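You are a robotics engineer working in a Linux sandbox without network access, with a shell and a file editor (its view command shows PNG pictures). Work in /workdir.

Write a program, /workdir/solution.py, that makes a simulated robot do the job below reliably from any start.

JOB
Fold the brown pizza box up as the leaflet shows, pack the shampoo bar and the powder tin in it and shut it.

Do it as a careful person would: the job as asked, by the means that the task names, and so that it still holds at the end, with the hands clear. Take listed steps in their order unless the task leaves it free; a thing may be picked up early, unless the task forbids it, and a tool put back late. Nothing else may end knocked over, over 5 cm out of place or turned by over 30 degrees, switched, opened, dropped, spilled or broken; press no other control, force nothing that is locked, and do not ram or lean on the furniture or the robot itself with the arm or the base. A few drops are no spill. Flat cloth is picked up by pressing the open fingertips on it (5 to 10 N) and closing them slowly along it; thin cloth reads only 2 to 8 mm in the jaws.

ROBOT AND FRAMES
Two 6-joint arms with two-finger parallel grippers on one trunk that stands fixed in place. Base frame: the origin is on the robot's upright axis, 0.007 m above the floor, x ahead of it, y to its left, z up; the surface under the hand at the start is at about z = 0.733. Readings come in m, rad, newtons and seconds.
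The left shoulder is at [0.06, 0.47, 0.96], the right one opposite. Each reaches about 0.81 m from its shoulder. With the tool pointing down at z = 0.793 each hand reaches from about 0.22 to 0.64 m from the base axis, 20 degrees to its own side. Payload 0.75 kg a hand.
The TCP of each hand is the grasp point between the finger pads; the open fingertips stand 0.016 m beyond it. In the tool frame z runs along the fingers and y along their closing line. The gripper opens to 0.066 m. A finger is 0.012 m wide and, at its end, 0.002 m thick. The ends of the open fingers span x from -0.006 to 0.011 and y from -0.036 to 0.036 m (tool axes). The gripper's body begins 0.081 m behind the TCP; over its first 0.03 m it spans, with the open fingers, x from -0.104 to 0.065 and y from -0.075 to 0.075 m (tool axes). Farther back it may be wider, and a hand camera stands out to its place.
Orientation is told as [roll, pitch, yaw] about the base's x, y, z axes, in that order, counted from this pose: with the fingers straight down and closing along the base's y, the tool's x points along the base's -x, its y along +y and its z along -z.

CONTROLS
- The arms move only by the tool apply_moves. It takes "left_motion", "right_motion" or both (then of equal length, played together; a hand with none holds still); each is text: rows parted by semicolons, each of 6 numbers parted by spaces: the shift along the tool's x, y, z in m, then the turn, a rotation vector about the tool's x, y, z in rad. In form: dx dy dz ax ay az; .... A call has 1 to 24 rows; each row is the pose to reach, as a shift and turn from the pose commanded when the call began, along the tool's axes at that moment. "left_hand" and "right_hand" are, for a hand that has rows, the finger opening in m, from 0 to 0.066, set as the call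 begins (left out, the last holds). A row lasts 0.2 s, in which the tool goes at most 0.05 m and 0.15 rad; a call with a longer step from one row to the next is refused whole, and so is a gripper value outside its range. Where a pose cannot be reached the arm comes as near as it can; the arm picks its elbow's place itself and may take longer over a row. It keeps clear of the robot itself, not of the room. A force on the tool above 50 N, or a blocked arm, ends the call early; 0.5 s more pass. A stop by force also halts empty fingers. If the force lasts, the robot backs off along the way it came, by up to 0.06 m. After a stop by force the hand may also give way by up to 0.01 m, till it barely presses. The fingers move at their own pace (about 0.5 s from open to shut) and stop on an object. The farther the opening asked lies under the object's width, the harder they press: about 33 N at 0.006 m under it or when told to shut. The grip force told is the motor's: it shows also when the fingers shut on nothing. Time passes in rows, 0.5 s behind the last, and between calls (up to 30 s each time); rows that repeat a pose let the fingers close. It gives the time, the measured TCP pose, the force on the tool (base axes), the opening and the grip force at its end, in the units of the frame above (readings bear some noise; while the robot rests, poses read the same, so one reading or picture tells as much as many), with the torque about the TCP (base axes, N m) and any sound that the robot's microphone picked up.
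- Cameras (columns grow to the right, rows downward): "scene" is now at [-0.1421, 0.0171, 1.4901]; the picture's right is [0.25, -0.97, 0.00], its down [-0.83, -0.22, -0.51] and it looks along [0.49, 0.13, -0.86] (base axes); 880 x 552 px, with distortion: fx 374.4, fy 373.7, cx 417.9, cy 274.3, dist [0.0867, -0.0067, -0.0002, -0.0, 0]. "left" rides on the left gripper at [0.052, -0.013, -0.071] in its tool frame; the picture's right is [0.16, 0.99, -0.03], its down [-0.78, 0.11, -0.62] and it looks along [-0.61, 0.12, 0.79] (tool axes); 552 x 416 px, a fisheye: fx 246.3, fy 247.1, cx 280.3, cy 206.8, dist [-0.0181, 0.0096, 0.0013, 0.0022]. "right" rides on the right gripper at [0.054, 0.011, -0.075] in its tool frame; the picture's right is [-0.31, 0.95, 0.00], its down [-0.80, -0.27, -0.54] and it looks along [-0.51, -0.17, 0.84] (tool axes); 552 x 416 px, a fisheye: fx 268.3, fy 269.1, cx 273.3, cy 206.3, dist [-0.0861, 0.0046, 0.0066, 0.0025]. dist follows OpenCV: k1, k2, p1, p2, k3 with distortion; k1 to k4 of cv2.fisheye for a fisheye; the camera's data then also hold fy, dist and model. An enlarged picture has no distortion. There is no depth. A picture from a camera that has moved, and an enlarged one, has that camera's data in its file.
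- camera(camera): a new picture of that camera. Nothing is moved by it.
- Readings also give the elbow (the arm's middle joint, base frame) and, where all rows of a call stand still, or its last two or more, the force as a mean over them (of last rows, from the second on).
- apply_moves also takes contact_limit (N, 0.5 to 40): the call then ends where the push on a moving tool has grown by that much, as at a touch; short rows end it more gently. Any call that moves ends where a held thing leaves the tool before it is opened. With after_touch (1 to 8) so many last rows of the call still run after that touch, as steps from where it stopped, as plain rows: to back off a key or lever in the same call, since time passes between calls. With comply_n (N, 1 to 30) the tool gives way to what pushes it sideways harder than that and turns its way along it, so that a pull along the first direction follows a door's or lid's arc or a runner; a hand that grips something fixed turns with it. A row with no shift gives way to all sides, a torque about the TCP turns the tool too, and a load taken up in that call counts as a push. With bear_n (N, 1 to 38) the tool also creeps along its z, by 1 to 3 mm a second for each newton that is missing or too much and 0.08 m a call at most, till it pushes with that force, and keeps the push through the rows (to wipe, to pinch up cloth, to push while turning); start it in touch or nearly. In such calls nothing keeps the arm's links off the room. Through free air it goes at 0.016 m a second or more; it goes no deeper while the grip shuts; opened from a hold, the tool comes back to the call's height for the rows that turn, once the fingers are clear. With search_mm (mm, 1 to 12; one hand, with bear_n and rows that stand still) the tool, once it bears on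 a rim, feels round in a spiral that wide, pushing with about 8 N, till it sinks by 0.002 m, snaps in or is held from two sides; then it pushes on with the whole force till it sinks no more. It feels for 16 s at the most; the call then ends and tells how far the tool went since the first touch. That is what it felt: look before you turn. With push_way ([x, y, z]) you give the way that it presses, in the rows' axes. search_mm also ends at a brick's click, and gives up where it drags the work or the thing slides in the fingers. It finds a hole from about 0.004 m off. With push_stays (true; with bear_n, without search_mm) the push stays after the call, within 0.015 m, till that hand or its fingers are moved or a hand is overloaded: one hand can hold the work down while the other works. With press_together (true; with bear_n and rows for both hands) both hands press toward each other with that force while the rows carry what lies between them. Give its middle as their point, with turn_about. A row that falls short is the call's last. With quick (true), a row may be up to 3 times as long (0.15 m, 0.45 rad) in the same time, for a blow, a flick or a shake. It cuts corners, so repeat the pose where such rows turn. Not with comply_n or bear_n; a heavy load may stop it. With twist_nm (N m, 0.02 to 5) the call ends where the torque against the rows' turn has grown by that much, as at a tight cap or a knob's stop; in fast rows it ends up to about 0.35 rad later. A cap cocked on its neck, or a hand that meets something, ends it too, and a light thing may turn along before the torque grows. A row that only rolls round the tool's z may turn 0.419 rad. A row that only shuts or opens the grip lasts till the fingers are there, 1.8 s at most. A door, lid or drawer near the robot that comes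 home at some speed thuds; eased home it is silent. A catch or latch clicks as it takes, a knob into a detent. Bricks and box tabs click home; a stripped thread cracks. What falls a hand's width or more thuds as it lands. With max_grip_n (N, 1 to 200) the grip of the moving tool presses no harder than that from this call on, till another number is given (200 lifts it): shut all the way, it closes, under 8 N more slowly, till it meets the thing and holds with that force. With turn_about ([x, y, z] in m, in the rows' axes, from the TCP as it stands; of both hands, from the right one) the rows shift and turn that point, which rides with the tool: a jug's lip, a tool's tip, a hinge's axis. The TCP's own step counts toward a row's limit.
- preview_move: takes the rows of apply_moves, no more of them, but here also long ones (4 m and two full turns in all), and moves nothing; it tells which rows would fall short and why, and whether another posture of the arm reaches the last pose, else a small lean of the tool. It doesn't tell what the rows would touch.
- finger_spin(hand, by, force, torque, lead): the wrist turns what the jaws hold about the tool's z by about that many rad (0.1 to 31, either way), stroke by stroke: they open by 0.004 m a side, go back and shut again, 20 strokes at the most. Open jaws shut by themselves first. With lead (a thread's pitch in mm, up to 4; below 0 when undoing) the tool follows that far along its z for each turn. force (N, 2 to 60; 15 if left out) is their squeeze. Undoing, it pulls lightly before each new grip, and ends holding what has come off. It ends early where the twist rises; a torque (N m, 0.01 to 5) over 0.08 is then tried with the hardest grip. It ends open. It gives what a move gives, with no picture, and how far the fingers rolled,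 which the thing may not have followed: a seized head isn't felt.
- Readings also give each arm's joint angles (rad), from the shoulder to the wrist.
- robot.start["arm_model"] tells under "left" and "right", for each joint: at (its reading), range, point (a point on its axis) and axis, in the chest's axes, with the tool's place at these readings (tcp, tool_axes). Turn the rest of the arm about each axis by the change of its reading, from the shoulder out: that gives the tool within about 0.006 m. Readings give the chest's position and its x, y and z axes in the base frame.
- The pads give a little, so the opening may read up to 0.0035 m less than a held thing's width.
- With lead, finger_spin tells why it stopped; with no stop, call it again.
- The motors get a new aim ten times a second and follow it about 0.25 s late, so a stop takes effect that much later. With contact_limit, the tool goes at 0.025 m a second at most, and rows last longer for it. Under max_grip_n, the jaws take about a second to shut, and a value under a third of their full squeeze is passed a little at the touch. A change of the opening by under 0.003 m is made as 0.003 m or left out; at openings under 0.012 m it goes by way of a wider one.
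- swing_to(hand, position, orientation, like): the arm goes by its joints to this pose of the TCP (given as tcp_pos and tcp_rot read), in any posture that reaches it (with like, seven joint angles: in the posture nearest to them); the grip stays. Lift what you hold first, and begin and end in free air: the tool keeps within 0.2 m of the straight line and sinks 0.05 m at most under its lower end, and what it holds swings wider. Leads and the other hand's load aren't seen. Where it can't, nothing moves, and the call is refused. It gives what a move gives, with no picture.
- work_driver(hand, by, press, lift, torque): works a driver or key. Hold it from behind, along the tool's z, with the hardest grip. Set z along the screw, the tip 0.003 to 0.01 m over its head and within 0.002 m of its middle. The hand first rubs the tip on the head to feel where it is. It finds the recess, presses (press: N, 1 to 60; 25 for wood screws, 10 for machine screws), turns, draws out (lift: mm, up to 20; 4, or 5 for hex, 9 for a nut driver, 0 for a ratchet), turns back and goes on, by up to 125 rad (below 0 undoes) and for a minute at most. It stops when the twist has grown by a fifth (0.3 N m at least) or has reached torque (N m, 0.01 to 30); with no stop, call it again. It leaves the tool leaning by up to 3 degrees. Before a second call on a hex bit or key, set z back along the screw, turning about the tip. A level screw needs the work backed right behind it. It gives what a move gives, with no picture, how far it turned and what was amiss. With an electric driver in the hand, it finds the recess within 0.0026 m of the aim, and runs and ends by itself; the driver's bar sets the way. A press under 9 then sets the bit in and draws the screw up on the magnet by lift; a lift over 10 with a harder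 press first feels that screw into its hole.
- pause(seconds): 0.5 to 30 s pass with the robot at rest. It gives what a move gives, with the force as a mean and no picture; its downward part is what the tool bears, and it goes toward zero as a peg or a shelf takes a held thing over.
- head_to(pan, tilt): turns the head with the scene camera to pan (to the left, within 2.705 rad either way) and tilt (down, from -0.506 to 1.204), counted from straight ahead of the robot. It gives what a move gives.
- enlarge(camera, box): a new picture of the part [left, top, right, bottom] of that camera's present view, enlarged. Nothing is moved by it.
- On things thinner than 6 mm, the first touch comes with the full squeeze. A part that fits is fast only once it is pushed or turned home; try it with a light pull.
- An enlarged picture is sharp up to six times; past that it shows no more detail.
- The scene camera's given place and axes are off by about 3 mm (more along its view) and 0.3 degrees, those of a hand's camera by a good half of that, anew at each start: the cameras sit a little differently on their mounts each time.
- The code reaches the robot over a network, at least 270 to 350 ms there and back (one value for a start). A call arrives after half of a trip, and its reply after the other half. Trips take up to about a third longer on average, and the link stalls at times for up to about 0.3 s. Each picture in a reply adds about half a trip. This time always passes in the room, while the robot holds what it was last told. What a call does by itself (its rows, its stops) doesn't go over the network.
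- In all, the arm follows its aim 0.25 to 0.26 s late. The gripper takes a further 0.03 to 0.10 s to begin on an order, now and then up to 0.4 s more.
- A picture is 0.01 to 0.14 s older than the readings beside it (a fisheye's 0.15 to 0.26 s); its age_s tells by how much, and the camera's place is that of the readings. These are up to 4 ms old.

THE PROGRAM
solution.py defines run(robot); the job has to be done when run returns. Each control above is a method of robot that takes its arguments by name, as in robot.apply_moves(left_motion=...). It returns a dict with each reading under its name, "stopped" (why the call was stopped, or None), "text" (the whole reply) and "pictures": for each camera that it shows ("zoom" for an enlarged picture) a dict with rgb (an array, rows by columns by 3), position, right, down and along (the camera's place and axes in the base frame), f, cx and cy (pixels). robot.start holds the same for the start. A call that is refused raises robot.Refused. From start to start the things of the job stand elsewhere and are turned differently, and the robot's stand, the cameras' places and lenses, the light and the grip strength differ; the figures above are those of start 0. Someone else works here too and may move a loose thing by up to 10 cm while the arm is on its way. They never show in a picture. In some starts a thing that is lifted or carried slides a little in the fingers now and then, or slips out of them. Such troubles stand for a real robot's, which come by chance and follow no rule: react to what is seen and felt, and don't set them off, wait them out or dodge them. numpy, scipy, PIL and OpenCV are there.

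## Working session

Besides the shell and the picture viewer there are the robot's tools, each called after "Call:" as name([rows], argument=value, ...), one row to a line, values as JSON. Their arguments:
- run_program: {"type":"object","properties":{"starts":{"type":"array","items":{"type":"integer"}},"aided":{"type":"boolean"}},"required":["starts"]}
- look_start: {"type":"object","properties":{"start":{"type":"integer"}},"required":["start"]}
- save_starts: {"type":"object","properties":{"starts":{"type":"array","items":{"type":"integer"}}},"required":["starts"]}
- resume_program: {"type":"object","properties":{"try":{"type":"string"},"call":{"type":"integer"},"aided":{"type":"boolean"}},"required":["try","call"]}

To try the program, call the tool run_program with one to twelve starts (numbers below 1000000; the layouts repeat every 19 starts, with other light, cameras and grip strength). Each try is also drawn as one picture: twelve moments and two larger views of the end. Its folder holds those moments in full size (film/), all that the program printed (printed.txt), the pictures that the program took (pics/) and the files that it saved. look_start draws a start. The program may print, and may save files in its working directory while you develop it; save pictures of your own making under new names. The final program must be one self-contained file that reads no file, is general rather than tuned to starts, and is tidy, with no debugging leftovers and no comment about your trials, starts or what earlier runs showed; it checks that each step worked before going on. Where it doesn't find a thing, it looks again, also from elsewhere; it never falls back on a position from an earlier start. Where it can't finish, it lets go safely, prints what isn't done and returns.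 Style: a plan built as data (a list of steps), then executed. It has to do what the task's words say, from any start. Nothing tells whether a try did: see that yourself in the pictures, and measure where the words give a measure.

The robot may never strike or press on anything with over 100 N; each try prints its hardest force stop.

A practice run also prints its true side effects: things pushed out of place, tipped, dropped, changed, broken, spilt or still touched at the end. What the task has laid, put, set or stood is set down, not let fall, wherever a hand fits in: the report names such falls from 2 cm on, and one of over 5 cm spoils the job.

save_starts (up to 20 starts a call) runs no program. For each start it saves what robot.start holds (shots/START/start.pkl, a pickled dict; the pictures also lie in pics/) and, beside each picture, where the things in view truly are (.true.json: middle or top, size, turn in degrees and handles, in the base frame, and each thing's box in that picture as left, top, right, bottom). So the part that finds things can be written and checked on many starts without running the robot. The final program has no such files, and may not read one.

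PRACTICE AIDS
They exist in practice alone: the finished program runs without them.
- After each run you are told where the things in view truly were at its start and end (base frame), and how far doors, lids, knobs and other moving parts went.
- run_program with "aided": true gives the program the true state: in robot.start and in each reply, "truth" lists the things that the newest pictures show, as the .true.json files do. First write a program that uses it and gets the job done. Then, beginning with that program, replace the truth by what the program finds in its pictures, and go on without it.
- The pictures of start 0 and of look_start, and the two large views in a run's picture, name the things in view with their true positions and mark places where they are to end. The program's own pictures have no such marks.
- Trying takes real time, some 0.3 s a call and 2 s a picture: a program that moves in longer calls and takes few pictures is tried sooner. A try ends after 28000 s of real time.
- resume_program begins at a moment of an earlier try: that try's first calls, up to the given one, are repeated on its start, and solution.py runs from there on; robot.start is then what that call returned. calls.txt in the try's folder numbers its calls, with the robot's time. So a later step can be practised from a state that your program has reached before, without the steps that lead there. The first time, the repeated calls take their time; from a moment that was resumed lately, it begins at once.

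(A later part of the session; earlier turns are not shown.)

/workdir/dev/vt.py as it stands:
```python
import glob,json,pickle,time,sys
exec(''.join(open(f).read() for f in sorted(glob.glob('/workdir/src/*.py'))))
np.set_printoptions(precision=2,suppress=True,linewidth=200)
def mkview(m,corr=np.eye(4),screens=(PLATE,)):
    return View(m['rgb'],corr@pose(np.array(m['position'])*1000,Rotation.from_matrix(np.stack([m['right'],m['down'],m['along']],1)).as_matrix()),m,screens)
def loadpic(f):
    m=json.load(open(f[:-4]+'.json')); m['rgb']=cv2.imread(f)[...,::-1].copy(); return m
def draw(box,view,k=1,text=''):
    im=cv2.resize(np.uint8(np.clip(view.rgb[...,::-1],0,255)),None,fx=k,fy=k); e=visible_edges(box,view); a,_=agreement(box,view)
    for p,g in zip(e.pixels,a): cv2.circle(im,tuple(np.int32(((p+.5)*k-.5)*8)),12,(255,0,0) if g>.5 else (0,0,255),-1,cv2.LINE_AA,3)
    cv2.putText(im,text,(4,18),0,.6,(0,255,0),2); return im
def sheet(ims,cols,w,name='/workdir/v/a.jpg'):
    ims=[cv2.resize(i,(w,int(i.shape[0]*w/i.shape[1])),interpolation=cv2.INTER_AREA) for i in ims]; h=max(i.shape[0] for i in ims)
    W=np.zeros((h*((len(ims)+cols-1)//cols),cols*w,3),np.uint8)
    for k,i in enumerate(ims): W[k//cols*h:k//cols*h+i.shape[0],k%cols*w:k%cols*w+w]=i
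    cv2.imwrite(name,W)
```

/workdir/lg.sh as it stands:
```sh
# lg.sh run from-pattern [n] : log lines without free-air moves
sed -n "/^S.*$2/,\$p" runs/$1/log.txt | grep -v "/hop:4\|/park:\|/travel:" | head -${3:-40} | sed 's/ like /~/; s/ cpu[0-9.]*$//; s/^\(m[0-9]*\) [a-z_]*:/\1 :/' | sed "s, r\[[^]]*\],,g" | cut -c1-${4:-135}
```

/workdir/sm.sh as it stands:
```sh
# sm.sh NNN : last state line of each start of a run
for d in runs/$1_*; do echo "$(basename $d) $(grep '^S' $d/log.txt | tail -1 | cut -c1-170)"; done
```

```bash
cd /workdir && cat src/30_box.py src/40_vision.py dev/tail.py
```

```text
# ------------------------------------------------------------------------------------- the box
# The box's own axes start on the table under the middle of its base: x goes to the far side and
# y to the front wall. Outlines are those of the flat blank and begin with the panel's crease.

Panel = namedtuple('Panel', 'parent crease outline')
CARD = 3.0
HALF_WIDTH, HALF_LENGTH, WALL = 81.5, 76.6, 48.0
EAR_CREASE, ROLL_CREASE, FRONT_EDGE, LID_CREASE, FLAP_CREASE = 73.3, 131.4, 177.5, -124.6, -267.7
SIDES, ENDS = {'far': 1, 'near': -1}, {'front': 1, 'back': -1}


def blank_panels():
    def strip(parent, crease, start, end, half, end_half):
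        return Panel(parent, crease,
                     np.array([(-half, start), (half, start), (end_half, end), (-end_half, end)]))

    panels = {
        'base': strip(None, None, -HALF_LENGTH, HALF_LENGTH, HALF_WIDTH, HALF_WIDTH),
        'front wall': strip('base', 'front wall', HALF_LENGTH, HALF_LENGTH + WALL, 82.3, 82.3),
        'wall top': strip('front wall', 'roll', HALF_LENGTH + WALL, ROLL_CREASE, 78.5, 78.5),
        'inner wall': strip('wall top', 'roll', ROLL_CREASE, FRONT_EDGE, 78.5, 76),
        'back wall': strip('base', 'back wall', -HALF_LENGTH, LID_CREASE, HALF_WIDTH, HALF_WIDTH),
        'lid': strip('back wall', 'lid', LID_CREASE, FLAP_CREASE, 77, 77),
        'flap': strip('lid', 'flap', FLAP_CREASE, -306.8, 72.5, 61)}
    for side, sign in SIDES.items():
        for name, parent, outline in (
                ('side', 'base', [(81.5, -73.3), (81.5, 73.3), (129.6, 73.3), (129.6, -73.3)]),
                ('front ear', f'{side} side',
                 [(84.4, 73.3), (127.7, 73.3), (127.7, 112.5), (117.8, 132.9), (84.4, 132.9)]),
                ('back ear', f'{side} side',
                 [(84.4, -73.3), (127.7, -73.3), (127.7, -108), (118, -128.7), (84.4, -128.7)]),
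                ('wing', 'lid', [(77, -260.5), (77, -130.5), (88, -133), (97, -140), (105.5, -151),
                                 (117.3, -174), (117.3, -245)])):
            name = f'{side} {name}'
            panels[name] = Panel(parent, name, np.array(outline) * (sign, 1))
    return panels


def outward_normals(outline):
    normals = unit(np.roll(outline, -1, axis=0) - outline) @ [[0, -1], [1, 0]]
    return normals * np.sign(normals[0] @ (outline[0] - outline.mean(axis=0)))


def half_planes(outline):
    normals = outward_normals(outline)
    return np.resize(np.c_[normals, np.sum(normals * outline, axis=1)], (7, 3)).T


def within_panels(flat):
    """For each panel, which of its row of points (x, y of the flat blank) lie on it."""
    return (flat @ BOUNDS[:, :2] < BOUNDS[:, 2:]).all(axis=2)


def edge_samples(spacing=7):
    """Points along all outlines: each one's panel, place and outward normal."""
    rows = []
    for index, (_, _, outline) in enumerate(PANELS.values()):
        for start, end, normal in zip(outline, np.roll(outline, -1, 0), outward_normals(outline)):
            count = max(1, int(np.linalg.norm(end - start) / spacing))
            rows += [(index, *(start + (end - start) * (k + 0.5) / count), 0, *normal, 0)
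                     for k in range(count)]
    rows = np.array(rows)
    return rows[:, 0].astype(int), rows[:, 1:4], rows[:, 4:]


PANELS = blank_panels()
CREASES = {name: (np.r_[outline[0], 0], np.cross(Z, np.r_[outward_normals(outline)[0], 0]))
           for name, (_, _, outline) in PANELS.items()}
BOUNDS = np.array([half_planes(panel.outline) for panel in PANELS.values()])
EDGE_PANEL, EDGE_POINT, EDGE_NORMAL = edge_samples()
EDGE_IS_CUT = ~within_panels((EDGE_POINT + EDGE_NORMAL)[None, :, :2]).any(axis=0)


class Box:
    """Where the box stands and how far each of its creases is folded."""

    def __init__(self, place, angles=None):
        self.place = place
        self.angles = angles or {panel.crease: 0.0 for panel in PANELS.values()}

    def at(self, point, axes=np.eye(3)):
        return self.place @ pose(point, axes)

    def way(self, vector):
        return self.place[:3, :3] @ vector

    def folded(self, angles):
        return Box(self.place, {**self.angles, **angles})

    def moved(self, place):
        return Box(place, self.angles)

    def frames(self):
        """For each panel, the pose that takes its flat outline to the middle of its card."""
        frames = {}
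        for name, panel in PANELS.items():
            point, axis = CREASES[name]
            parent = frames[panel.parent] if panel.parent else self.at(CARD / 2 * Z)
            frames[name] = parent @ swung(point, axis * self.angles[panel.crease])
        return frames

    def stack(self):
        return np.array(list(self.frames().values()))

    def edge_points(self, chosen, flat):
        frames = self.stack()[EDGE_PANEL[chosen]]
        return np.einsum('nij,...nj->...ni', frames[:, :3, :3], flat) + frames[:, :3, 3]

    def outline(self):
        return self.edge_points(slice(None), EDGE_POINT)

    def first_hit(self, eye, points):
        """What share of the way to each point the line of sight goes before it meets card."""
        frames = self.stack()
        local = (np.r_[[eye], points] - frames[:, None, :3, 3]) @ frames[:, :3, :3]
        start, way = local[:, :1], local[:, 1:] - local[:, :1]
        share = (np.sign(start[..., 2]) * CARD / 2 - start[..., 2]) / (way[..., 2] + 1e-9)
        met = within_panels((start + share[..., None] * way)[..., :2]) & (share > 0)
        return np.where(met, share, np.inf).min(axis=0)


# ------------------------------------------------------------------------------ seeing the box

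PLATE = (np.eye(4), np.array([[(-400, -700, 700)], [(179, 700, 834)]], float))
EDGE_BLEED = 0.55
SLIDING, LEVEL, FLOATING = (0, 1, 5), (0, 1, 2, 5), (0, 1, 2, 3, 4, 5)

Edges = namedtuple('Edges', 'chosen flat pixels normals weights cuts')


def sample(image, pixels):
    return map_coordinates(image, [pixels[..., 1], pixels[..., 0]], order=1, mode='nearest')


def blurred(image, sigma):
    return cv2.GaussianBlur(image, (0, 0), sigma)


class View:
    """A picture with its camera's pose and lens, and the robot's blocks that stand in its way."""

    def __init__(self, rgb, place, lens, screens=()):
        self.rgb, self.place, self.lens, self.screens = np.float32(rgb), place, lens, screens
        self.eye, self.size = place[:3, 3], np.array(rgb.shape[1::-1])
        flute = np.ones((1 + 2 * int(lens['f'] / 650),) * 2)
        red, _, blue = cv2.split(blurred(cv2.morphologyEx(self.rgb, cv2.MORPH_OPEN, flute), 0.7))
        cast = np.percentile((red / (blue + 1))[red >= 0.5 * np.percentile(red, 90)], 25)
        self.brown = (red - cast * blue) / (blurred(cv2.dilate(red, np.ones((13, 13))), 4) + 25)
        lit = np.float32(red > 0.45 * np.percentile(red, 90))
        self.card = np.clip(4 * self.brown / np.percentile(self.brown, 92) - 2, -lit, 1)

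    def moved(self, place, screens):
        """The same camera at another place, to tell what it would have in sight."""
        other = copy.copy(self)
        other.place, other.eye, other.screens = place, place[:3, 3], screens
        return other

    def project(self, points):
        x, y, z = np.moveaxis(carry(inverse(self.place), points), -1, 0)
        radius, k = np.hypot(x, y) + 1e-9, self.lens.get('dist', (0, 0))
        if self.lens.get('model') == 'fisheye':
            slant = np.arctan2(radius, z)
        else:
            slant, k = radius / np.maximum(z, 1), k[:2]
        scale = slant * np.polyval([*k[::-1], 1], slant ** 2) / radius
        return np.stack([self.lens['cx'] + self.lens['f'] * scale * x,
                         self.lens['cy'] + self.lens.get('fy', self.lens['f']) * scale * y], -1)

    def onto_level(self, points, height):
        """Where the lines of sight through some points meet a level plane."""
        rays = points - self.eye
        return self.eye + rays * (height - self.eye[2]) / rays[..., 2:]

    def shows(self, points):
        """Which points lie within the picture and not behind the robot."""
        pixels = self.project(points)
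        seen = ((pixels > 5) & (pixels < self.size - 6)).all(axis=1)
        if self.lens.get('model') == 'fisheye':
            seen &= np.linalg.norm(pixels - self.size / 2, axis=1) < 0.48 * self.size[0]
        for place, corners in self.screens:
            eye = carry(inverse(place), self.eye)
            shares = (corners - eye)[:, None] / (carry(inverse(place), points) - eye + 1e-9)[:, None]
            enter, leave = shares.min(axis=0).max(axis=2), shares.max(axis=0).min(axis=2)
            seen &= ~((0 < enter) & (enter < np.minimum(leave, 1))).any(axis=1)
        return seen

    def from_above(self, centre, reach, grain):
        """The same sight as a map of a level plane, with x down its rows and y along them."""
        counts = np.int32(np.array(reach) / grain)
        grid = np.mgrid[-counts[0]:counts[0] + 1, -counts[1]:counts[1] + 1, :1][..., 0]
        pixels = np.float32(self.project(centre + grain * np.moveaxis(grid, 0, -1)))
        drop = self.eye - centre
        smooth = blurred(self.rgb, 0.35 * grain * self.lens['f'] / np.linalg.norm(drop))
        rgb = cv2.remap(smooth, pixels, None, cv2.INTER_LINEAR, borderMode=cv2.BORDER_REPLICATE)
        row, column = counts + drop[:2] / grain
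        lens = {'f': drop[2] / grain, 'cx': column, 'cy': row}
        return View(rgb, pose(self.eye, np.stack([Y, X, -Z], axis=1)), lens, self.screens)


def visible_edges(box, view):
    """The outline points at which a brown face ends against a dark cut or the background.

    Where a cut shows against other card, `cuts` tells how many pixels wide it is.
    """
    frames = box.stack()
    eyes = np.einsum('pji,pj->pi', frames[:, :3, :3], view.eye - frames[:, :3, 3])
    sight = unit(eyes[EDGE_PANEL] - EDGE_POINT)
    flat = EDGE_POINT + np.sign(sight) * Z * CARD / 2
    points = box.edge_points(slice(None), np.array([
        flat, flat + 1.5 * EDGE_NORMAL, flat + np.cross(Z, EDGE_NORMAL), flat * (1, 1, -1)]))
    in_front, behind = box.first_hit(view.eye, np.vstack(points[:2])).reshape(2, -1)
    cut_shows = EDGE_IS_CUT & (np.sum(sight * EDGE_NORMAL, axis=1) > 0.25)
    chosen = np.flatnonzero((cut_shows | np.isinf(behind)) & (in_front > 0.998)
                            & (np.abs(sight[:, 2]) > 0.08))
    chosen = chosen[view.shows(points[0, chosen])]
    pixels, beyond, along, across = view.project(points[:, chosen])
    normals = unit(along - pixels) @ [[0, 1], [-1, 0]]
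    outward = np.where(cut_shows[chosen, None], across, beyond) - pixels
    widths = np.sum(outward * normals, axis=1)
    slant = np.sum(sight * np.cross(Z, EDGE_NORMAL), axis=1)[chosen]
    return Edges(chosen, flat[chosen], pixels, normals * np.sign(widths[:, None]),
                 np.sqrt(1 - slant ** 2), np.abs(widths) * np.isfinite(behind[chosen]))


def brown_drop(view, edges, offsets, span=1.2):
    """How much the brown falls off outward, at some offsets (pixels) from each edge point."""
    normals = edges.normals[:, None]
    pixels = (edges.pixels[:, None] + np.asarray(offsets)[:, None] * normals
              + np.multiply.outer((-3, -1, 1, 3), normals @ [[0, 1], [-1, 0]]))
    inside, outside = sample(view.brown, np.array([pixels - span * normals, pixels + span * normals]))
    return np.mean(inside - outside, axis=0)


def agreement(box, view):
    """How well the picture bears out each visible edge point (0 to 1), and those points.

    A face in shade hardly stands out from its cut, but the card beyond the cut does.
    """
    edges = visible_edges(box, view)
    beyond = edges._replace(pixels=edges.pixels + edges.cuts[:, None] * edges.normals,
                            normals=-edges.normals * (edges.cuts[:, None] > 0))
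    drops = np.hstack([brown_drop(view, side, (-1, 0, 1), span=2) for side in (edges, beyond)])
    return np.clip(drops.max(axis=1) / np.where(edges.cuts > 0, 0.065, 0.1), 0, 1), edges


def support(box, view, par=0.4):
    agree, edges = agreement(box, view)
    return (agree - np.where(edges.cuts > 0, 0.45, par)) @ edges.weights


def cover(box, view):
    """By what area the card outweighs the background within the box's silhouette."""
    inside = np.zeros(view.card.shape, np.uint8)
    for frame, (_, _, outline) in zip(box.stack(), PANELS.values()):
        corners = np.vstack([np.insert(outline, 2, z, axis=1) for z in (-CARD / 2, CARD / 2)])
        cv2.fillPoly(inside, [cv2.convexHull(np.int32(view.project(carry(frame, corners)) + 0.5))], 1)
    grain = np.linalg.norm(box.place[:3, 3] - view.eye) / view.lens['f']
    return view.card[inside > 0].sum() * grain ** 2


def likeness(box, view):
    agree, edges = agreement(box, view)
    return agree @ edges.weights / (edges.weights.sum() + 3)


def pulled(box, view, edges, targets, freedoms, creases, slack):
    """The box, changed so that its edges pass through the target pixels."""
    def changed(numbers):
        motion = np.zeros(6)
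        motion[list(freedoms)] = numbers[:len(freedoms)]
        angles = {name: box.angles[name] + by for name, by in zip(creases, numbers[len(freedoms):])}
        return box.moved(box.place @ nudge(motion)).folded(angles)

    def misses(numbers):
        pixels = view.project(changed(numbers).edge_points(edges.chosen, edges.flat))
        return np.r_[np.sum((pixels - targets) * edges.normals, axis=1) * edges.weights,
                     0.03 * numbers]

    start = np.zeros(len(freedoms) + len(creases))
    return changed(least_squares(misses, start, loss='cauchy', f_scale=slack, max_nfev=15).x)


def fitted(box, view, freedoms=SLIDING, creases=(), reaches=(20, 12, 6, 3)):
    """Draws the box onto the nearby edges of a picture, in rounds of shrinking reach (pixels)."""
    for reach in reaches:
        edges = visible_edges(box, view)
        offsets = np.linspace(-reach, reach, 49)
        drop = brown_drop(view, edges, offsets) * (1 - 0.3 * (offsets / max(reach, 12)) ** 2)
        best = offsets[drop.argmax(axis=1)]
        found = (drop.max(axis=1) > 0.035) & (np.abs(best) < reach)
        edges = Edges(*(part[found] for part in edges))
        targets = edges.pixels + (best[found, None] + EDGE_BLEED) * edges.normals
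        box = pulled(box, view, edges, targets, freedoms, creases, reach / 5)
    return box


def searched(box, view, turns, freedoms=SLIDING):
    """Looks for the box all over a picture, turned by each of some angles."""
    slope = -np.dstack(np.gradient(blurred(view.brown, 2))[::-1])
    slope /= np.linalg.norm(slope, axis=2, keepdims=True) + 0.015
    margin = view.size // 2
    slope = np.pad(slope, [(margin[1],) * 2, (margin[0],) * 2, (0, 0)])
    trials = []
    for angle in turns:
        turned = box.moved(box.at((0, 0, 0), turn(angle * Z)))
        edges = visible_edges(turned, view)
        stencil = np.zeros((*view.brown.shape, 2), np.float32)
        stencil[tuple(np.int32(edges.pixels.round()).T[::-1])] = edges.normals
        _, score, _, spot = cv2.minMaxLoc(cv2.matchTemplate(slope, stencil, cv2.TM_CCORR))
        trials.append((score, turned, edges, spot - margin))
    _, turned, edges, shift = max(trials, key=lambda trial: trial[0])
    return pulled(turned, view, edges, edges.pixels + shift, freedoms, (), 1000)


def scanned(box, view, crease, low, high):
    """The box with one crease at the angle, within limits, that suits the picture best."""
    def merit(trial):
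        surprise = min(abs(trial.angles[crease] - box.angles[crease]), 40)
        return support(trial, view, 0.7) + cover(trial, view) / 25 - surprise / 20

    angles = np.arange(low, high + 1, 1 if crease in ('back wall', 'lid', 'roll') else 2)
    return max(box, *(box.folded({crease: angle}) for angle in angles), key=merit)




# ---- development tail
import pickle,time,sys,traceback
np.set_printoptions(precision=1,suppress=True,linewidth=200)
_f=open('log.txt','w')
def log(*a): print(*a,file=_f,flush=True)
TR={}; VIEWS={}; NP=[0]; NC=[0]; STATES={}; JOB=[None]; FRESH=set()
NAMES={'far side':'left side','near side':'right side','far front ear':'left front ear','near front ear':'right front ear','far back ear':'left back ear','near back ear':'right back ear','front wall':'front wall','roll':'inner wall','back wall':'back wall','lid':'lid','far wing':'left lid wing','near wing':'right lid wing','flap':'lid flap'}
SHORT=dict(zip(NAMES,'fs ns ffe nfe fbe nbe fw roll bw lid fwi nwi flap'.split()))
def note(r):
    if r.get('truth'): FRESH.clear()
    for t in r.get('truth') or []:
        n=t['name'].replace('brown pizza ','').replace('box ',''); TR[n]=t; FRESH.add(n)
def tang(k):
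    g=lambda n:TR.get(n,{}).get('now',0) or 0
    return (g('wall top')+g('inner wall'))/2 if k=='roll' else g(NAMES[k])
def tbox():
    if 'box' not in TR: return ''
    return f"{np.array(TR['box']['centre'])*1000} {TR['box'].get('yaw')}"
def angs(): return ' '.join(f"{SHORT[k]}={tang(k):.0f}" for k in NAMES if abs(tang(k))>=1)
LAST={}
_call=Link.call
def call(s,c,**k):
    r=_call(s,c,**k); NP[0]+=len(r.get('pictures') or {}); NC[0]+=1; note(r)
    if c=='apply_moves' and JOB[0] and JOB[0].box is not None:
        job=JOB[0]; f=sys._getframe(1); st=[]
        while f and f.f_code.co_name!='perform':
            if f.f_code.co_name not in('send','play','move'): st.append(f'{f.f_code.co_name}:{f.f_lineno-f.f_code.co_firstlineno}')
            f=f.f_back
        out=f" m{NC[0]} {'/'.join(st[::-1][:2])}"
        for a in job.arms:
            if a.name+'_motion' in k:
                out+=f" {a.name[0]} {carry(inverse(job.box.place),a.tip[:3,3])} e{job.box.place[:3,:3].T@(a.tip[:3,3]-a.aim[:3,3])} r{job.box.place[:3,:3].T@turn_of(a.tip[:3,:3]@a.aim[:3,:3].T)} w{a.opening:.1f} F{np.round(a.told('contact_force')).astype(int)}"
        ch={n:tang(n) for n in NAMES if abs(tang(n)-LAST.get(n,0))>1.5}; LAST.update(ch)
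        out+=' '+' '.join(f'{SHORT[n]}={v:.0f}' for n,v in ch.items())
        if 'roll' in ch or 'lock_front' in out: out+=f" top={TR.get('wall top',{}).get('now',0):.0f}"+''.join('*'+SHORT[n] for n in list(NAMES)[:4]+['front wall','roll'] if NAMES[n] not in FRESH)
        if 'box' in TR:
            c=np.r_[np.array(TR['box']['centre'])*1000,TR['box'].get('yaw') or 0]
            if abs(c-LAST.get('box',0)).max()>1.5: LAST['box']=c; out+=f' box{c}'
        if r.get('heard'): out+=f" HEARD {r['heard']}"
        if r.get('stopped'): out+=' STOP '+r['stopped'][:90]
        for x in re.findall(r'hand out of reach.*?: (.*)',r['text']): out+=' SHORT '+x
        log(' '.join(out.split()).replace('[ ','[').replace('. ',' ').replace('.]',']'))
    return r
Link.call=call
_view=Job.view
def view(s,p,fix):
    v=_view(s,p,fix); VIEWS[NP[0]]=(fix,v.screens,s.box and (s.box.place,s.box.angles)); return v
Job.view=view
_look=Job.look
def look(s,ranges=None,*a,**k):
    t=time.process_time(); b=_look(s,ranges,*a,**k); VIEWS[NP[0]]+=((b.place,b.angles),ranges,{n:tang(n) for n in NAMES},dict(TR.get('box',{})))
    e=np.r_[carry(b.place,(0,2,0))[:2]-np.array(TR['box']['centre'][:2])*1000,(heading(b.place[:,0])-(TR['box'].get('yaw') or 0))%360-180] if 'box' in TR else b.place[:3,3]
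    log(f'L{NC[0]} pic{NP[0]} err{e}',' '.join(f'{SHORT[n]} {b.angles[n]:.0f}/{tang(n):.0f}' for n in ranges or {}),f'like {LIKE[0]:.2f} cpu{time.process_time()-t:.1f}'); return b
Job.look=look
LIKE=[0]; _like=likeness
def likeness(b,v): LIKE[0]=_like(b,v); return LIKE[0]
def freeze(job):
    d={k:v for k,v in job.__dict__.items() if k not in('link','arms','left','right','head_poses','overview','box')}
    d['stand']=d['stand'] and tuple(d['stand'])
    d=pickle.dumps(({k:({n:tuple(g) for n,g in v.items()} if k in('goods','packed') else v) for k,v in d.items()},job.box and (job.box.place,job.box.angles),[{k:v for k,v in a.__dict__.items() if k!='link'} for a in job.arms],
       {k:v for k,v in job.link.reply.items() if k not in('pictures','truth','text')},job.link.clicks,NC[0],TR)); return d
def thaw(robot,blob):
    d,box,arms,reply,clicks,NC[0],tr=pickle.loads(blob); TR.update(tr)
    for k,v in reply.items(): robot.start.setdefault(k,v)
    job=Job(robot); job.__dict__.update({k:({n:Thing(*g) for n,g in v.items()} if k in('goods','packed') else v) for k,v in d.items()}); job.box=Box(*box); job.link.clicks=clicks
    for a,s in zip(job.arms,arms): a.__dict__.update(s)
    job.survey(); return job
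def run(robot):
    t=robot.start['time_s']; FIRST,STATE=SAVED[min(SAVED,key=lambda k:abs(k-t))] if t>1 else (None,None)
    note(robot.start); job=JOB[0]=thaw(robot,STATE) if STATE else Job(robot)
    names=[s.name for s in PLAN]; first=names.index(FIRST) if FIRST else 0
    try:
        for step in PLAN[first:]:
            STATES[step.name]=freeze(job); pickle.dump(STATES,open('state.pkl','wb'))
            log(f"S{NC[0]} t{job.link.reply['time_s']:.0f} {step.name} | {tbox()} {angs()}")
            if UNTIL and step.name.startswith(UNTIL): break
            if not perform(job,step): print('FAILED',step.name); let_go(job); break
        if 'extra' in globals(): extra(job)
    except Exception: print(traceback.format_exc()[-900:])
    log(f"S{NC[0]} t{job.link.reply['time_s']:.0f} end | {tbox()} {angs()} cpu {time.process_time():.0f}")
    pickle.dump(VIEWS,open('views.pkl','wb'))
```

```bash
cd /workdir && sh sm.sh 067; sh lg.sh 067_start1 "crease the far side" 60 | grep -E "^(S|L)"; cat dev/lk.py dev/sc.py dev/rl.py
```

```text
067_start0 S764 t1620 end | [358. -41. 735.] -178.0 fs=90 ns=90 ffe=90 nfe=90 fbe=89 nbe=89 fw=89 roll=90 bw=88 lid=95 fwi=88 nwi=88 flap=85 cpu 92
067_start1 S204 t389 end | [ 375. -301.  747.] 165.0 fs=82 ffe=-10 fbe=-10 cpu 30
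067_start10 S606 t1262 end | [366. -17. 748.] -177.0 fs=90 ns=90 ffe=90 nfe=90 fbe=89 nbe=89 fw=89 roll=90 bw=88 lid=95 fwi=88 nwi=88 flap=84 cpu 78
067_start16 S691 t1514 end | [368. -51. 751.] -175.0 fs=90 ns=90 ffe=90 nfe=90 fbe=88 nbe=88 fw=89 roll=90 bw=66 lid=55 fwi=86 nwi=85 flap=-16 cpu 97
067_start17 S597 t1244 end | [ 381. -112.  737.] -180.0 fs=90 ns=90 ffe=90 nfe=90 fbe=89 nbe=89 fw=89 roll=90 bw=88 lid=95 fwi=88 nwi=88 flap=84 cpu 82
067_start18 S626 t1286 end | [366. -44. 734.] -177.0 fs=90 ns=90 ffe=90 nfe=90 fbe=89 nbe=89 fw=89 roll=90 bw=88 lid=95 fwi=88 nwi=88 flap=84 cpu 82
067_start28 S699 t1407 end | [374. -37. 744.] -177.0 fs=83 ns=83 ffe=83 nfe=83 fbe=82 nbe=80 fw=52 roll=56 bw=4 lid=13 fwi=88 nwi=86 flap=68 cpu 110
067_start3 S713 t1472 end | [355. -57. 735.] -173.0 fs=90 ns=90 ffe=90 nfe=90 fbe=87 nbe=87 fw=89 roll=90 bw=55 lid=20 fwi=89 nwi=80 flap=60 cpu 122
067_start4 S440 t872 end | [ 422. -200.  746.] -143.0 fs=74 ns=74 ffe=80 nfe=80 fbe=80 nbe=80 fw=41 roll=29 cpu 51
067_start5 S612 t1286 end | [367. -38. 741.] -177.0 fs=90 ns=90 ffe=90 nfe=90 fbe=89 nbe=89 fw=89 roll=90 bw=88 lid=95 fwi=88 nwi=88 flap=85 cpu 76
067_start6 S1253 t2356 end | [366. -40. 740.] -177.0 fs=90 ns=90 ffe=90 nfe=90 fbe=85 nbe=85 fw=89 roll=90 bw=32 lid=4 fwi=88 nwi=87 flap=61 cpu 84
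067_start8 S437 t897 end | [ 430. -248.  743.] -155.0 fs=78 ns=79 ffe=80 nfe=80 fbe=81 nbe=80 fw=51 roll=1 cpu 57
S119 t254 crease the far side | [ 339. -313.  747.] 153.0 fs=68
L122 pic32 err[2.  3.  0.2] ~0.96
L124 pic34 err[2.  3.  0.2] ~0.96
L127 pic35 err[2.  3.  0.2] ~0.95
L133 pic36 err[1.  3.2 0.3] ~0.97
L136 pic37 err[1.  3.2 0.3] ~0.97
L155 pic38 err[1.4 3.3 0.1] fs 5/81~0.92
L156 pic39 err[1.4 3.2 0.1] ~0.92
L159 pic40 err[1.4 3.2 0.1] ~0.92
L176 pic41 err[1.  3.7 0.4] fs 4/82~0.91
L177 pic42 err[0.9 3.7 0.4] ~0.91
L180 pic43 err[0.9 3.7 0.4] ~0.91
# python dev/lk.py run cols width pic... : pictures with the fitted box drawn in (suffix t: true angles, c: clutter)
exec(open('/workdir/dev/vt.py').read())
def allviews(run): return pickle.load(open(f'/workdir/runs/{run}/views.pkl','rb'))
def getview(run,n):
    A=allviews(run); V=A[n]; f=sorted(glob.glob(f'/workdir/runs/{run}/pics/*.png'),key=lambda g:int(g.split('/')[-1].split('_')[0]))[n-1-max(A)]
    return mkview(loadpic(f),V[0],V[1]),V
if __name__=='__main__':
    ims=[]
    for n in sys.argv[4:]:
        run=sys.argv[1]
        if ':' in n: s,n=n.split(':'); run=run.split('_')[0]+'_start'+s
        v,V=getview(run,int(n.strip('tc'))); b=Box(*(V[3] if len(V)>3 else V[2]))
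        if 't' in n: b=b.folded(V[5])
        ims.append(draw(b,v,1,f'{run} {n} {likeness(b,v):.2f}'))
        if 'c' in n:
            class J: box=b; close_up_around=lambda s,*a,**k:v; level=lambda s,h:b.place[2,3]
            c=clutter(J())
            for u in v.project(np.c_[c,np.full(len(c),b.place[2,3])]): cv2.circle(ims[-1],tuple(np.int32(u)),1,(0,0,255),-1)
    sheet(ims,int(sys.argv[2]),int(sys.argv[3]))
# python dev/sc.py run pic crease : merit against angle, and a crop with the true model's edge points
exec(open('/workdir/dev/lk.py').read().split("if __name__")[0])
run,n,cr=sys.argv[1],int(sys.argv[2]),sys.argv[3]
v,V=getview(run,n); b=Box(*V[3]); t=b.folded({cr:V[5][cr]}); A=V[5][cr]
print(' '.join(f'{a:.0f}:{support(b.folded({cr:a}),v,.7):.1f}{cover(b.folded({cr:a}),v)/25-cover(b,v)/25:+.1f}' for a in sorted([b.angles[cr],*(A+np.arange(-20,17,4))])))
im=v.rgb.astype(np.uint8)[...,::-1].copy(); p=v.project(t.edge_points(slice(None),EDGE_POINT)[[PANELS[list(PANELS)[i]].crease==cr for i in EDGE_PANEL]])
e=visible_edges(t,v); ag=agreement(t,v)[0]
lo,hi=np.int32(p.min(0)-50).clip(0),np.int32(p.max(0)+50); s=min(900/(hi-lo)[0],500/(hi-lo)[1])
im=cv2.resize(im[lo[1]:hi[1],lo[0]:hi[0]],None,fx=s,fy=s,interpolation=cv2.INTER_CUBIC)
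for u,a in zip(e.pixels,ag): cv2.circle(im,tuple(np.int32((u-lo+.5)*s)),2,(0,int(255*a),int(255*(1-a))),-1)
cv2.imwrite('/workdir/v/a.jpg',im)
# python dev/rl.py run... : redo the looks with ranges; print those that are off
exec(open('/workdir/dev/lk.py').read().split("if __name__")[0])
def redo(a):
    run,n=a; v,V=getview(run,n)
    class J(Job):
        def __init__(s): s.box=Box(*V[2]); s.calibrated=True
        def box_view(s): return v
        def seek(s,*a): raise Trouble()
    try: b=J().look(V[4])
    except Trouble: return f'{run} {n} lost'
    bad=[f'{k} {b.angles[k]:.0f}/{V[5][k]:.0f}' for k in V[4] if abs(b.angles[k]-V[5][k])>TOL]
    if bad or likeness(b,v)<.8: return f"{run} {n} {' '.join(bad)} ~{likeness(b,v):.2f}"
TOL=float(sys.argv[1])
from multiprocessing import Pool
jobs=[(r.split('/')[-1],n) for r in sys.argv[2:] for n,V in allviews(r.split('/')[-1]).items() if len(V)>4 and V[4]]
out=[o for o in Pool(8).map(redo,jobs) if o]; print(len(jobs),'looks;','; '.join(out).replace('_start','_'))
```

```bash
cd /workdir && python dev/lk.py 067_start1 2 700 38 38t; sh lg.sh 067_start1 "crease the far side" 32 150| tail -22
```

```text
m130 <lambda>:0/slide_box:9 r [121.3 14.5 12 ] e[1.6 -0.5 -0 ] w1.9 F[-11 -4 8] box[384 -302 747 164]
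m131 <lambda>:0/slide_box:10 r [83.1 -33 9.9] e[1.6 2 -2.1] w44.3 F[-7 -3 2] fs=68
m132 <lambda>:0/slide_box:10 r [83.4 -32.6 78.6] e[1.9 2.4 -1.4] w44.3 F[-2 -1 -4]
L133 pic36 err[1.  3.2 0.3] ~0.97
m135 :12/hop:5 r [84.3 2.2 67.1] e[2.8 2.2 -2.9] w65.9 F[-6 -4 0]
L136 pic37 err[1.  3.2 0.3] ~0.97
m137 :14 r [81.1 -0.6 15.7] e[-0.4 -0.6 1.7] w65.9 F[1 0 2]
m138 :15 r [75.9 -1.1 5.6] e[-0.6 -1.1 0.9] w65.9 F[0 -1 2]
m139 :16 r [75.6 -1.2 4.8] e[-0.9 -1.2 0 ] w65.2 F[2 -1 15]
m140 :19/bend:5 r [66.5 -1.1 4.9] e[-0.6 0.1 0.1] w45.8 F[9 4 6] fs=82
m141 :19/bend:5 r [62.8 -2.5 6.9] e[-2.1 -1.3 -0.3] w42.4 F[9 4 6] fs=92
m142 :19/bend:5 r [60.7 -2.9 9 ] e[-1.7 -1.7 -0.2] w39.3 F[8 5 6] fs=103
m143 :19/bend:5 r [58.3 -3.3 10.9] e[-1.3 -2.1 -0.1] w35.3 F[8 3 6] fs=115
m144 :19/bend:5 r [55.6 -4 11.7] e[-1.1 -2.8 -0.6] w31.0 F[0 -3 20] fs=125
m145 :19/bend:5 r [53.1 -4.7 11.9] e[-0.6 -3.5 -0.8] w26.4 F[-1 -5 27] fs=135
m146 :19/bend:5 r [53.6 -4.2 13.3] e[2.8 -3 1.4] w23.6 F[0 -1 2] fs=138 ffe=-8 fbe=-8 box[384 -303 749 164] STOP stopped in row 3 (right hand): the he
m147 :19/bend:5 r [52.6 -4.6 11.3] e[1.7 -3.4 -0.6] w21.7 F[0 1 2] fs=142 ffe=-19 fbe=-19 box[383 -303 747 164] STOP stopped in row 1 (right hand): th
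m148 :19/bend:5 r [52.5 -5 10.9] e[1.6 -3.8 -1 ] w21.1 F[4 -3 24]
m149 :21/bend:5 r [54 -3.5 12.8] e[-0.9 -2.3 0.2] w29.1 F[0 -2 1] fs=128 ffe=-9 fbe=-9
m150 :21/bend:5 r [57.3 -2.9 11.5] e[-2.1 -1.7 0.4] w35.3 F[0 1 2] fs=116
m151 :21/bend:5 r [60.3 -2.5 8.1] e[-3.3 -1.3 -0.2] w40.7 F[-8 -2 15] fs=100
m152 :21/bend:5 r [63.7 -2.3 4.7] e[-3.4 -1.1 -0.1] w46.7 F[-7 -2 12] fs=81
```

View /workdir/v/a.jpg

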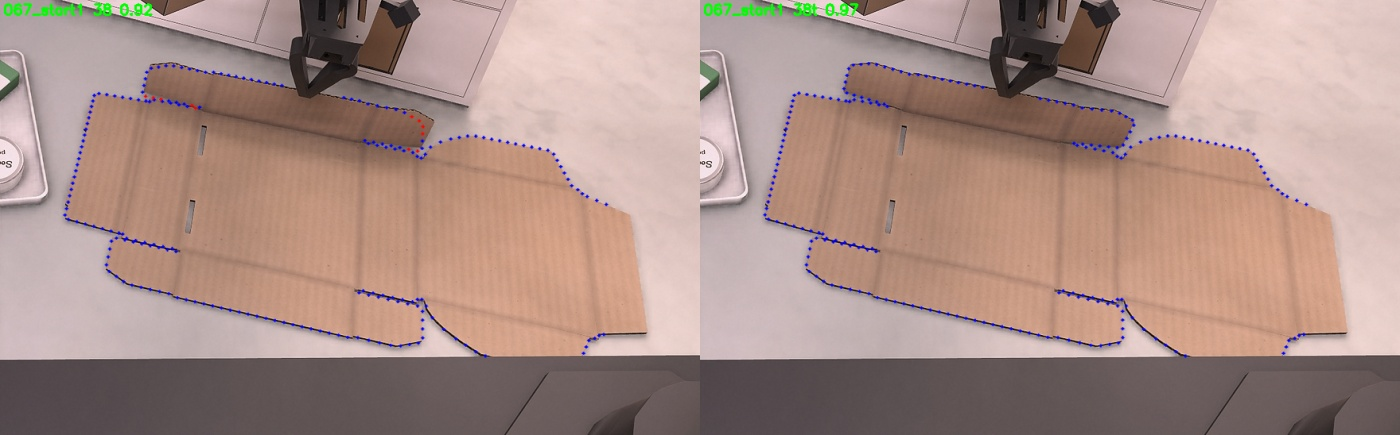

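```bash
cd /workdir && sh lg.sh 067_start4 "raise the front wall" 75 170
```

```text
S320 t632 raise the front wall | [ 363. -187.  746.] -177.0 fs=75 ns=75 ffe=80 nfe=80 fbe=81 nbe=81
L321 pic69 err[-0.9 -0.  -0.3] ~0.93
m322 :16/unpin:2 l [27.5 163.9 4.4] e[-1 -1.7 1.4] w55.9 F[0 2 -3]
m323 :16/unpin:3 l [26.7 164.5 79.9] e[-1.7 -1.2 -0.1] w55.9 F[0 1 -4]
m324 :17/take_wall:3 r [-87.4 -14.1 87.8] e[0.1 0.9 19.8] w50.3 F[5 3 -3]
m325 :17/take_wall:3 r [-87.3 -14.9 66.5] e[0.2 0.1 -1.5] w50.3 F[0 -1 3]
m326 :17/take_wall:3 r [-87.9 -15.3 66 ] e[-0.4 -0.3 -2 ] w50.3 F[-2 -3 1]
L327 pic70 err[-0.5  0.1  0.6] ~0.92
m328 :17/take_wall:5 r [-88.3 -15.2 14.8] e[-0.8 -0.2 0.8] w50.3 F[0 0 2]
m329 :17/take_wall:6 r [-81.1 -15 15.3] e[0.4 -0 1.3] w1.9 F[-4 -2 2] ns=89
m331 :18/hop:5 l [-50.3 187.8 52.2] e[0.3 0.4 0.8] w34.0 F[-3 5 3]
L332 pic71 err[-0.7 -0.2 -0.2] ~0.85
m333 :21 r [-78.8 -12.5 32.3] e[4.5 1.9 4.3] w1.9 F[1 1 -6] ns=84 box[367 -185 757 -177]
m334 :22 l [-49.1 180 20.9] e[1.5 0.6 1.5] w34.0 F[-2 5 3]
m335 :23 l [-49.7 175.6 14.2] e[0.9 0.2 1.4] w34.0 F[-2 4 4]
m336 :24 l [-47.3 154.9 11.3] e[3.3 3.6 -1.6] w34.3 F[-2 9 2] box[369 -187 757 -178]
m337 :25 l [-50.5 147.4 38.5] e[0.1 2.6 -4.6] w34.3 F[0 1 -5] r [-81.3 -17.3 15.4] e[2 -2.9 1.4] w1.9 F[0 -2 10] ns=89 fw=14 roll=7 top=7 box[366 -191 748 -178]
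m338 :27 l [-47.6 117.5 72.2] e[3 3.3 -3.1] w34.3 F[-5 10 2] nfe=85 fw=41 roll=8 top=9
m339 :29 l [-38.1 71.1 89.5] e[3.5 2.2 -3 ] w34.2 F[-5 11 1] r [-71.4 -3.7 14.2] e[2.6 -2.8 0.2] w1.9 F[-3 -6 9] fs=73 ffe=89 nfe=90 fw=88 roll=6 top=7 box[375 -178 746 -
m340 :34 l [-49.1 120.9 131.9] e[1.6 -1.5 0.5] w34.0 F[4 -8 -3] ffe=80 nfe=86 fw=42 roll=1 top=1
m341 :35/leave_wall:1 r [-81.5 -13.5 16 ] e[1.9 0.9 2 ] w43.7 F[-1 -1 -6] ns=75 nfe=80
m342 :35/leave_wall:2 r [-82.2 -13.2 83.4] e[1.1 1.1 3.4] w43.7 F[0 -1 -4]
L343 pic72 err[0.  0.5 0.2] fw 41/42~0.92
S343 t677 roll it over the ears and lock its tabs | [ 375. -177.  746.] -179.0 fs=73 ns=75 ffe=80 nfe=80 fbe=80 nbe=81 fw=42 roll=1
m344 :17/take_to_goal:2 r [67.3 -37.5 95.5] e[-22.2 -2.5 27.5] w49.6 F[-5 -3 1]
m345 :17/take_to_goal:2 r [89.6 -34.2 68.3] e[0.1 0.8 0.3] w49.6 F[0 0 3]
m346 :17/take_to_goal:2 r [88.2 -34.3 68 ] e[-1.3 0.7 -0 ] w49.6 F[-6 -4 2]
L347 pic73 err[0.  0.5 0.2] ~0.94
m348 :17/take_to_goal:2 r [88.8 -34.1 12.4] e[-0.7 0.9 0.4] w49.6 F[2 1 2]
m349 :17/take_to_goal:2 r [83.8 -35 12 ] e[2.3 0 -0 ] w1.9 F[7 4 -3] fs=89 ffe=86 box[379 -176 746 -179]
m350 :17/take_to_goal:3 r [80.6 -27.6 12.6] e[1 1.4 0.6] w1.9 F[-5 -4 1] box[374 -172 747 -177]
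m351 :18 r [82.7 -33.6 11.4] e[1.2 1.4 -0.6] w1.9 F[2 2 8]
m353 :20/hop:5 l [-55.8 174.4 113.7] e[-0.8 0.5 -1.3] w0.0 F[-2 6 1]
L354 pic74 err[ 0.3 -0.1 -0.3] fw 39/41 roll 2/1~0.91
m355 :24/set_upright:1 l [-51.8 177.3 55.6] e[3.2 -0.7 3.8] w0.0 F[1 -1 2]
m356 :24/set_upright:2 l [-51.6 71.5 78.6] e[3.4 2 -0.9] w0.0 F[-3 12 2] ns=73 ffe=90 nfe=92 fw=90 roll=7 top=7
m357 :25 l [-51.1 52.3 69.6] e[3.9 0.9 -0.1] w0.0 F[-3 14 4] ffe=93 nfe=98 roll=20 top=28 box[373 -178 746 -174]
m358 :26 l [-50.7 45.7 62.9] e[4.3 -0.1 7.1] w0.0 F[-3 9 9] nfe=105 roll=30 top=47
m359 :27 l [-50.6 42.6 56.7] e[4.4 -3.2 10.9] w0.0 F[0 -2 11] ns=81 ffe=90 nfe=112 roll=39 top=66
m360 :33/leave_wall:1 r [80.1 -34.2 10.6] e[0.8 1.1 -1.4] w44.2 F[0 0 -4]
m361 :33/leave_wall:2 r [79.7 -34.5 77.8] e[0.4 0.9 -2.2] w44.2 F[1 0 -3]
m363 :13/hop:5 r [47.3 11.4 78.6] e[2.3 1.4 -1.4] w54.1 F[-6 -5 0] ns=82 roll=40 top=71
L364 pic75 err[-0.4  0.6 -0.2] ~0.88
m365 :15 r [43 71.9 79.1] e[-2 0.9 -0.9] w54.1 F[-8 -8 0] top=72
m366 :16 r [44.1 71.8 43.9] e[-0.9 0.8 1.9] w54.3 F[-2 -2 5] ns=90 roll=48 top=87 box[372 -176 746 -175]
m367 :17 r [44.5 69.7 45.7] e[-0.5 7.7 12.7] w34.0 F[4 7 7] top=88 box[375 -171 746 -171]
m368 :18 r [44.5 69.8 47.6] e[-0.5 6.8 21.6] w33.8 F[0 4 15] top=88
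m369 :19 l [-51.2 58.6 71.6] e[0.8 0.6 -0.4] w0.0 F[1 -3 1] top=87
m370 :20 l [-50.5 57.9 49.4] e[1.5 -0.1 2.4] w0.0 F[-2 8 5] top=87 box[376 -169 746 -172]
m371 :22 l [-53.5 58.3 49 ] e[-1.5 0.3 2 ] w0.0 F[-1 4 20] top=88
m372 :23 r [51.1 76.7 47.9] e[6.1 10.7 36.9] w30.7 F[-3 -1 26] nfe=109 roll=52 top=81 box[380 -162 746 -172]
m373 :19/ease_off:2 r [53.3 79.9 47.5] e[2.1 3.2 -5.8] w28.1 F[-1 2 8] nfe=106 roll=57 top=69 box[366 -152 746 176]
m374 :19/open_wide:1 r [51 73.5 39.1] e[-0.1 -3.2 -14.3] w66.0 F[0 1 1]
m375 :19/draw_back:1 r [59.1 58.7 93 ] e[-2.1 -11.1 -33.8] w66.0 F[1 0 -6] nfe=104
m376 :19/rise:1 r [61.5 56.9 212.3] e[2.4 -1.9 12.3] w66.0 F[1 0 -3] fs=87 nfe=100 fw=86
m377 :19/unwind:8 r [-109.6 -314.2 281.1] e[-5 -2.5 3.4] w66.0 F[4 0 2]
m378 :19/settle:4 r [-108.9 -313.5 278 ] e[-4.3 -1.9 0.2] w66.0 F[-4 0 -2]
m379 :19/ease_off:2 l [-55.9 56.3 49.2] e[-3.9 -1.7 -0.8] w0.0 F[0 -3 -3] fs=76 ns=76 ffe=81 nfe=81 fw=52 roll=36 top=51 box[366 -147 746 175]
m380 :19/open_wide:1 l [-55.7 55.9 50 ] e[-3.7 -2.1 0 ] w65.8 F[0 1 -2] fw=46 box[370 -146 746 174]
m381 :19/draw_back:1 l [-74.9 78.3 114.1] e[1 -1.2 0.8] w65.8 F[2 -10 -3]
m382 :19/rise:1 l [-74.4 80 197.1] e[1.5 0.4 -2.9] w65.8 F[1 0 -3]
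m383 :19/unwind:8 l [-1.7 683.5 271.4] e[2.7 0.2 -6.4] w65.8 F[-5 -2 -3]
m384 :19/settle:4 l [-2.2 682.4 271.2] e[2.2 -0.9 -6.6] w65.8 F[-4 1 -3]
m385 :17/take_to_goal:2 r [86.1 -37.4 64.6] e[-3.4 -2.4 -3.4] w49.9 F[-4 -3 0]
m386 :17/take_to_goal:2 r [90.7 -39.3 67.2] e[1.2 -4.3 -0.8] w49.9 F[-5 -5 1]
L389 pic78 err[-0.2 -0.1  0.3] ~0.61
m390 :17/take_to_goal:2 r [89.3 -33.4 11.3] e[-0.2 1.6 -0.7] w49.9 F[2 0 2]
m391 :17/take_to_goal:2 r [81.5 -34.9 10.2] e[0 0.1 -1.8] w1.9 F[7 4 -3] fs=89 ffe=86
m392 :17/take_to_goal:3 r [90 -48 10.7] e[-1 0.8 -1.3] w1.9 F[6 5 -3] box[372 -173 748 -177]
m393 :18 r [79 -35.4 9 ] e[-2.5 -0.4 -3 ] w1.9 F[-3 -2 5] box[371 -174 746 -177]
m395 :20/hop:5 l [-52.7 179.3 109.3] e[2.3 5.4 -5.7] w0.0 F[-3 6 1]
L396 pic79 err[ 0.   0.5 -0.2] fw 46/46 roll 39/36~0.80
m397 :29/set_upright:1 l [-55.5 131 32 ] e[-0.5 -0.8 1.6] w0.0 F[2 -2 3]
m398 :29/set_upright:2 l [-55.1 82.6 43.3] e[-0.1 1.5 -2 ] w0.0 F[-3 11 2] ns=74 ffe=89 nfe=97 fw=84 roll=34 top=47 box[370 -177 746 -176]
m399 :30 l [-54.9 83.2 42.4] e[0.1 2.1 -2.9] w0.0 F[3 1 14] nfe=95
```

```bash
cd /workdir && for s in 0 3 5 6 8 10 16 17 18 28; do echo "== $s"; grep -E "^S.*(roll it|raise the back)" runs/067_start$s/log.txt | cut -c1-150; cat runs/067_start$s/printed.txt | cut -c1-150; done
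```

```text
== 0
S511 t1025 roll it over the ears and lock its tabs | [ 364. -176.  735.] 179.0 fs=75 ns=81 ffe=81 nfe=80 fbe=81 nbe=80 fw=42 roll=1
S559 t1126 raise the back wall | [ 362. -178.  735.] -180.0 fs=89 ns=89 ffe=90 nfe=90 fbe=81 nbe=80 fw=90 roll=90
Trying to roll it over the ears and lock its tabs: the left hand did not get where it was sent.
== 3
S409 t799 roll it over the ears and lock its tabs | [ 376. -180.  735.] -178.0 fs=76 ns=78 ffe=80 nfe=78 fbe=81 nbe=80 fw=42 roll=1
S462 t908 raise the back wall | [ 379. -179.  735.] -176.0 fs=89 ns=89 ffe=90 nfe=90 fbe=80 nbe=80 fw=89 roll=90
Trying to crease the far side: the check did not pass.
Trying to roll it over the ears and lock its tabs: the left hand did not get where it was sent.
Trying to crease the lid: the right hand did not get where it was sent.
Trying to shut the lid: the box is not to be made out.
Trying to shut the lid: the box is not to be made out.
Trying to shut the lid: the box is not to be made out.
FAILED shut the lid
== 5
S361 t720 roll it over the ears and lock its tabs | [ 373. -181.  741.] -178.0 fs=77 ns=78 ffe=81 nfe=79 fbe=81 nbe=81 fw=41 roll=1
S406 t811 raise the back wall | [ 371. -176.  741.] -178.0 fs=89 ns=89 ffe=90 nfe=90 fbe=80 nbe=80 fw=89 roll=90
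Trying to crease the far side: the check did not pass.
== 6
S995 t1797 roll it over the ears and lock its tabs | [ 373. -173.  741.] -177.0 fs=75 ns=86 ffe=79 nfe=82 fbe=82 nbe=81 fw=42 roll=1
S1043 t1895 raise the back wall | [ 374. -173.  741.] -177.0 fs=89 ns=89 ffe=90 nfe=90 fbe=81 nbe=80 fw=90 roll=90
Trying to roll it over the ears and lock its tabs: the left hand did not get where it was sent.
Trying to pack the tin: left hand out of reach, approached as far as the arm can: row 5 (row 5: the arm would meet the robot's body; short by 0.012 m 
Trying to pack the tin: left hand out of reach, approached as far as the arm can: row 5 (row 5: the arm would meet the robot's body; short by 0.012 m 
Trying to pack the tin: left hand out of reach, approached as far as the arm can: row 5 (row 5: the arm would meet the robot's body; short by 0.012 m 
FAILED pack the tin
== 8
S366 t754 roll it over the ears and lock its tabs | [ 395. -154.  743.] -170.0 fs=75 ns=82 ffe=80 nfe=80 fbe=81 nbe=80 fw=42 roll=1
Trying to roll it over the ears and lock its tabs: the box is not to be made out.
Trying to roll it over the ears and lock its tabs: the box is not to be made out.
Trying to roll it over the ears and lock its tabs: the box is not to be made out.
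FAILED roll it over the ears and lock its tabs
== 10
S361 t716 roll it over the ears and lock its tabs | [ 375. -176.  748.] -178.0 fs=76 ns=80 ffe=80 nfe=78 fbe=81 nbe=80 fw=41 roll=1
S401 t797 raise the back wall | [ 372. -170.  748.] -178.0 fs=89 ns=89 ffe=90 nfe=90 fbe=81 nbe=80 fw=89 roll=90
== 16
S374 t760 roll it over the ears and lock its tabs | [ 369. -178.  751.] -178.0 fs=73 ns=81 ffe=80 nfe=80 fbe=81 nbe=81 fw=43 roll=1
S427 t870 raise the back wall | [ 367. -186.  751.] -175.0 fs=89 ns=89 ffe=90 nfe=90 fbe=81 nbe=80 fw=90 roll=90
Trying to roll it over the ears and lock its tabs: the left hand did not get where it was sent.
Trying to shut the lid: the check did not pass.
Trying to shut the lid: the check did not pass.
Trying to shut the lid: the check did not pass.
FAILED shut the lid
== 17
S350 t692 roll it over the ears and lock its tabs | [ 383. -177.  737.] -177.0 fs=74 ns=82 ffe=80 nfe=80 fbe=81 nbe=80 fw=40 roll=1
S395 t784 raise the back wall | [ 384. -183.  737.] -175.0 fs=89 ns=89 ffe=90 nfe=90 fbe=81 nbe=80 fw=90 roll=90
== 18
S381 t748 roll it over the ears and lock its tabs | [ 373. -182.  734.] -178.0 fs=75 ns=77 ffe=81 nfe=80 fbe=81 nbe=80 fw=42 roll=1
S421 t828 raise the back wall | [ 367. -175.  734.] 178.0 fs=89 ns=89 ffe=90 nfe=90 fbe=80 nbe=80 fw=89 roll=90
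== 28
S379 t729 roll it over the ears and lock its tabs | [ 382. -176.  745.] -175.0 fs=75 ns=79 ffe=79 nfe=80 fbe=82 nbe=80 fw=42 roll=1
S472 t910 raise the back wall | [ 379. -170.  745.] -176.0 fs=89 ns=89 ffe=90 nfe=90 fbe=81 nbe=80 fw=89 roll=90
Trying to roll it over the ears and lock its tabs: the left hand did not get where it was sent.
Trying to shut the lid: the box is not to be made out.
Trying to shut the lid: the box is not to be made out.
Trying to shut the lid: the box is not to be made out.
FAILED shut the lid
```

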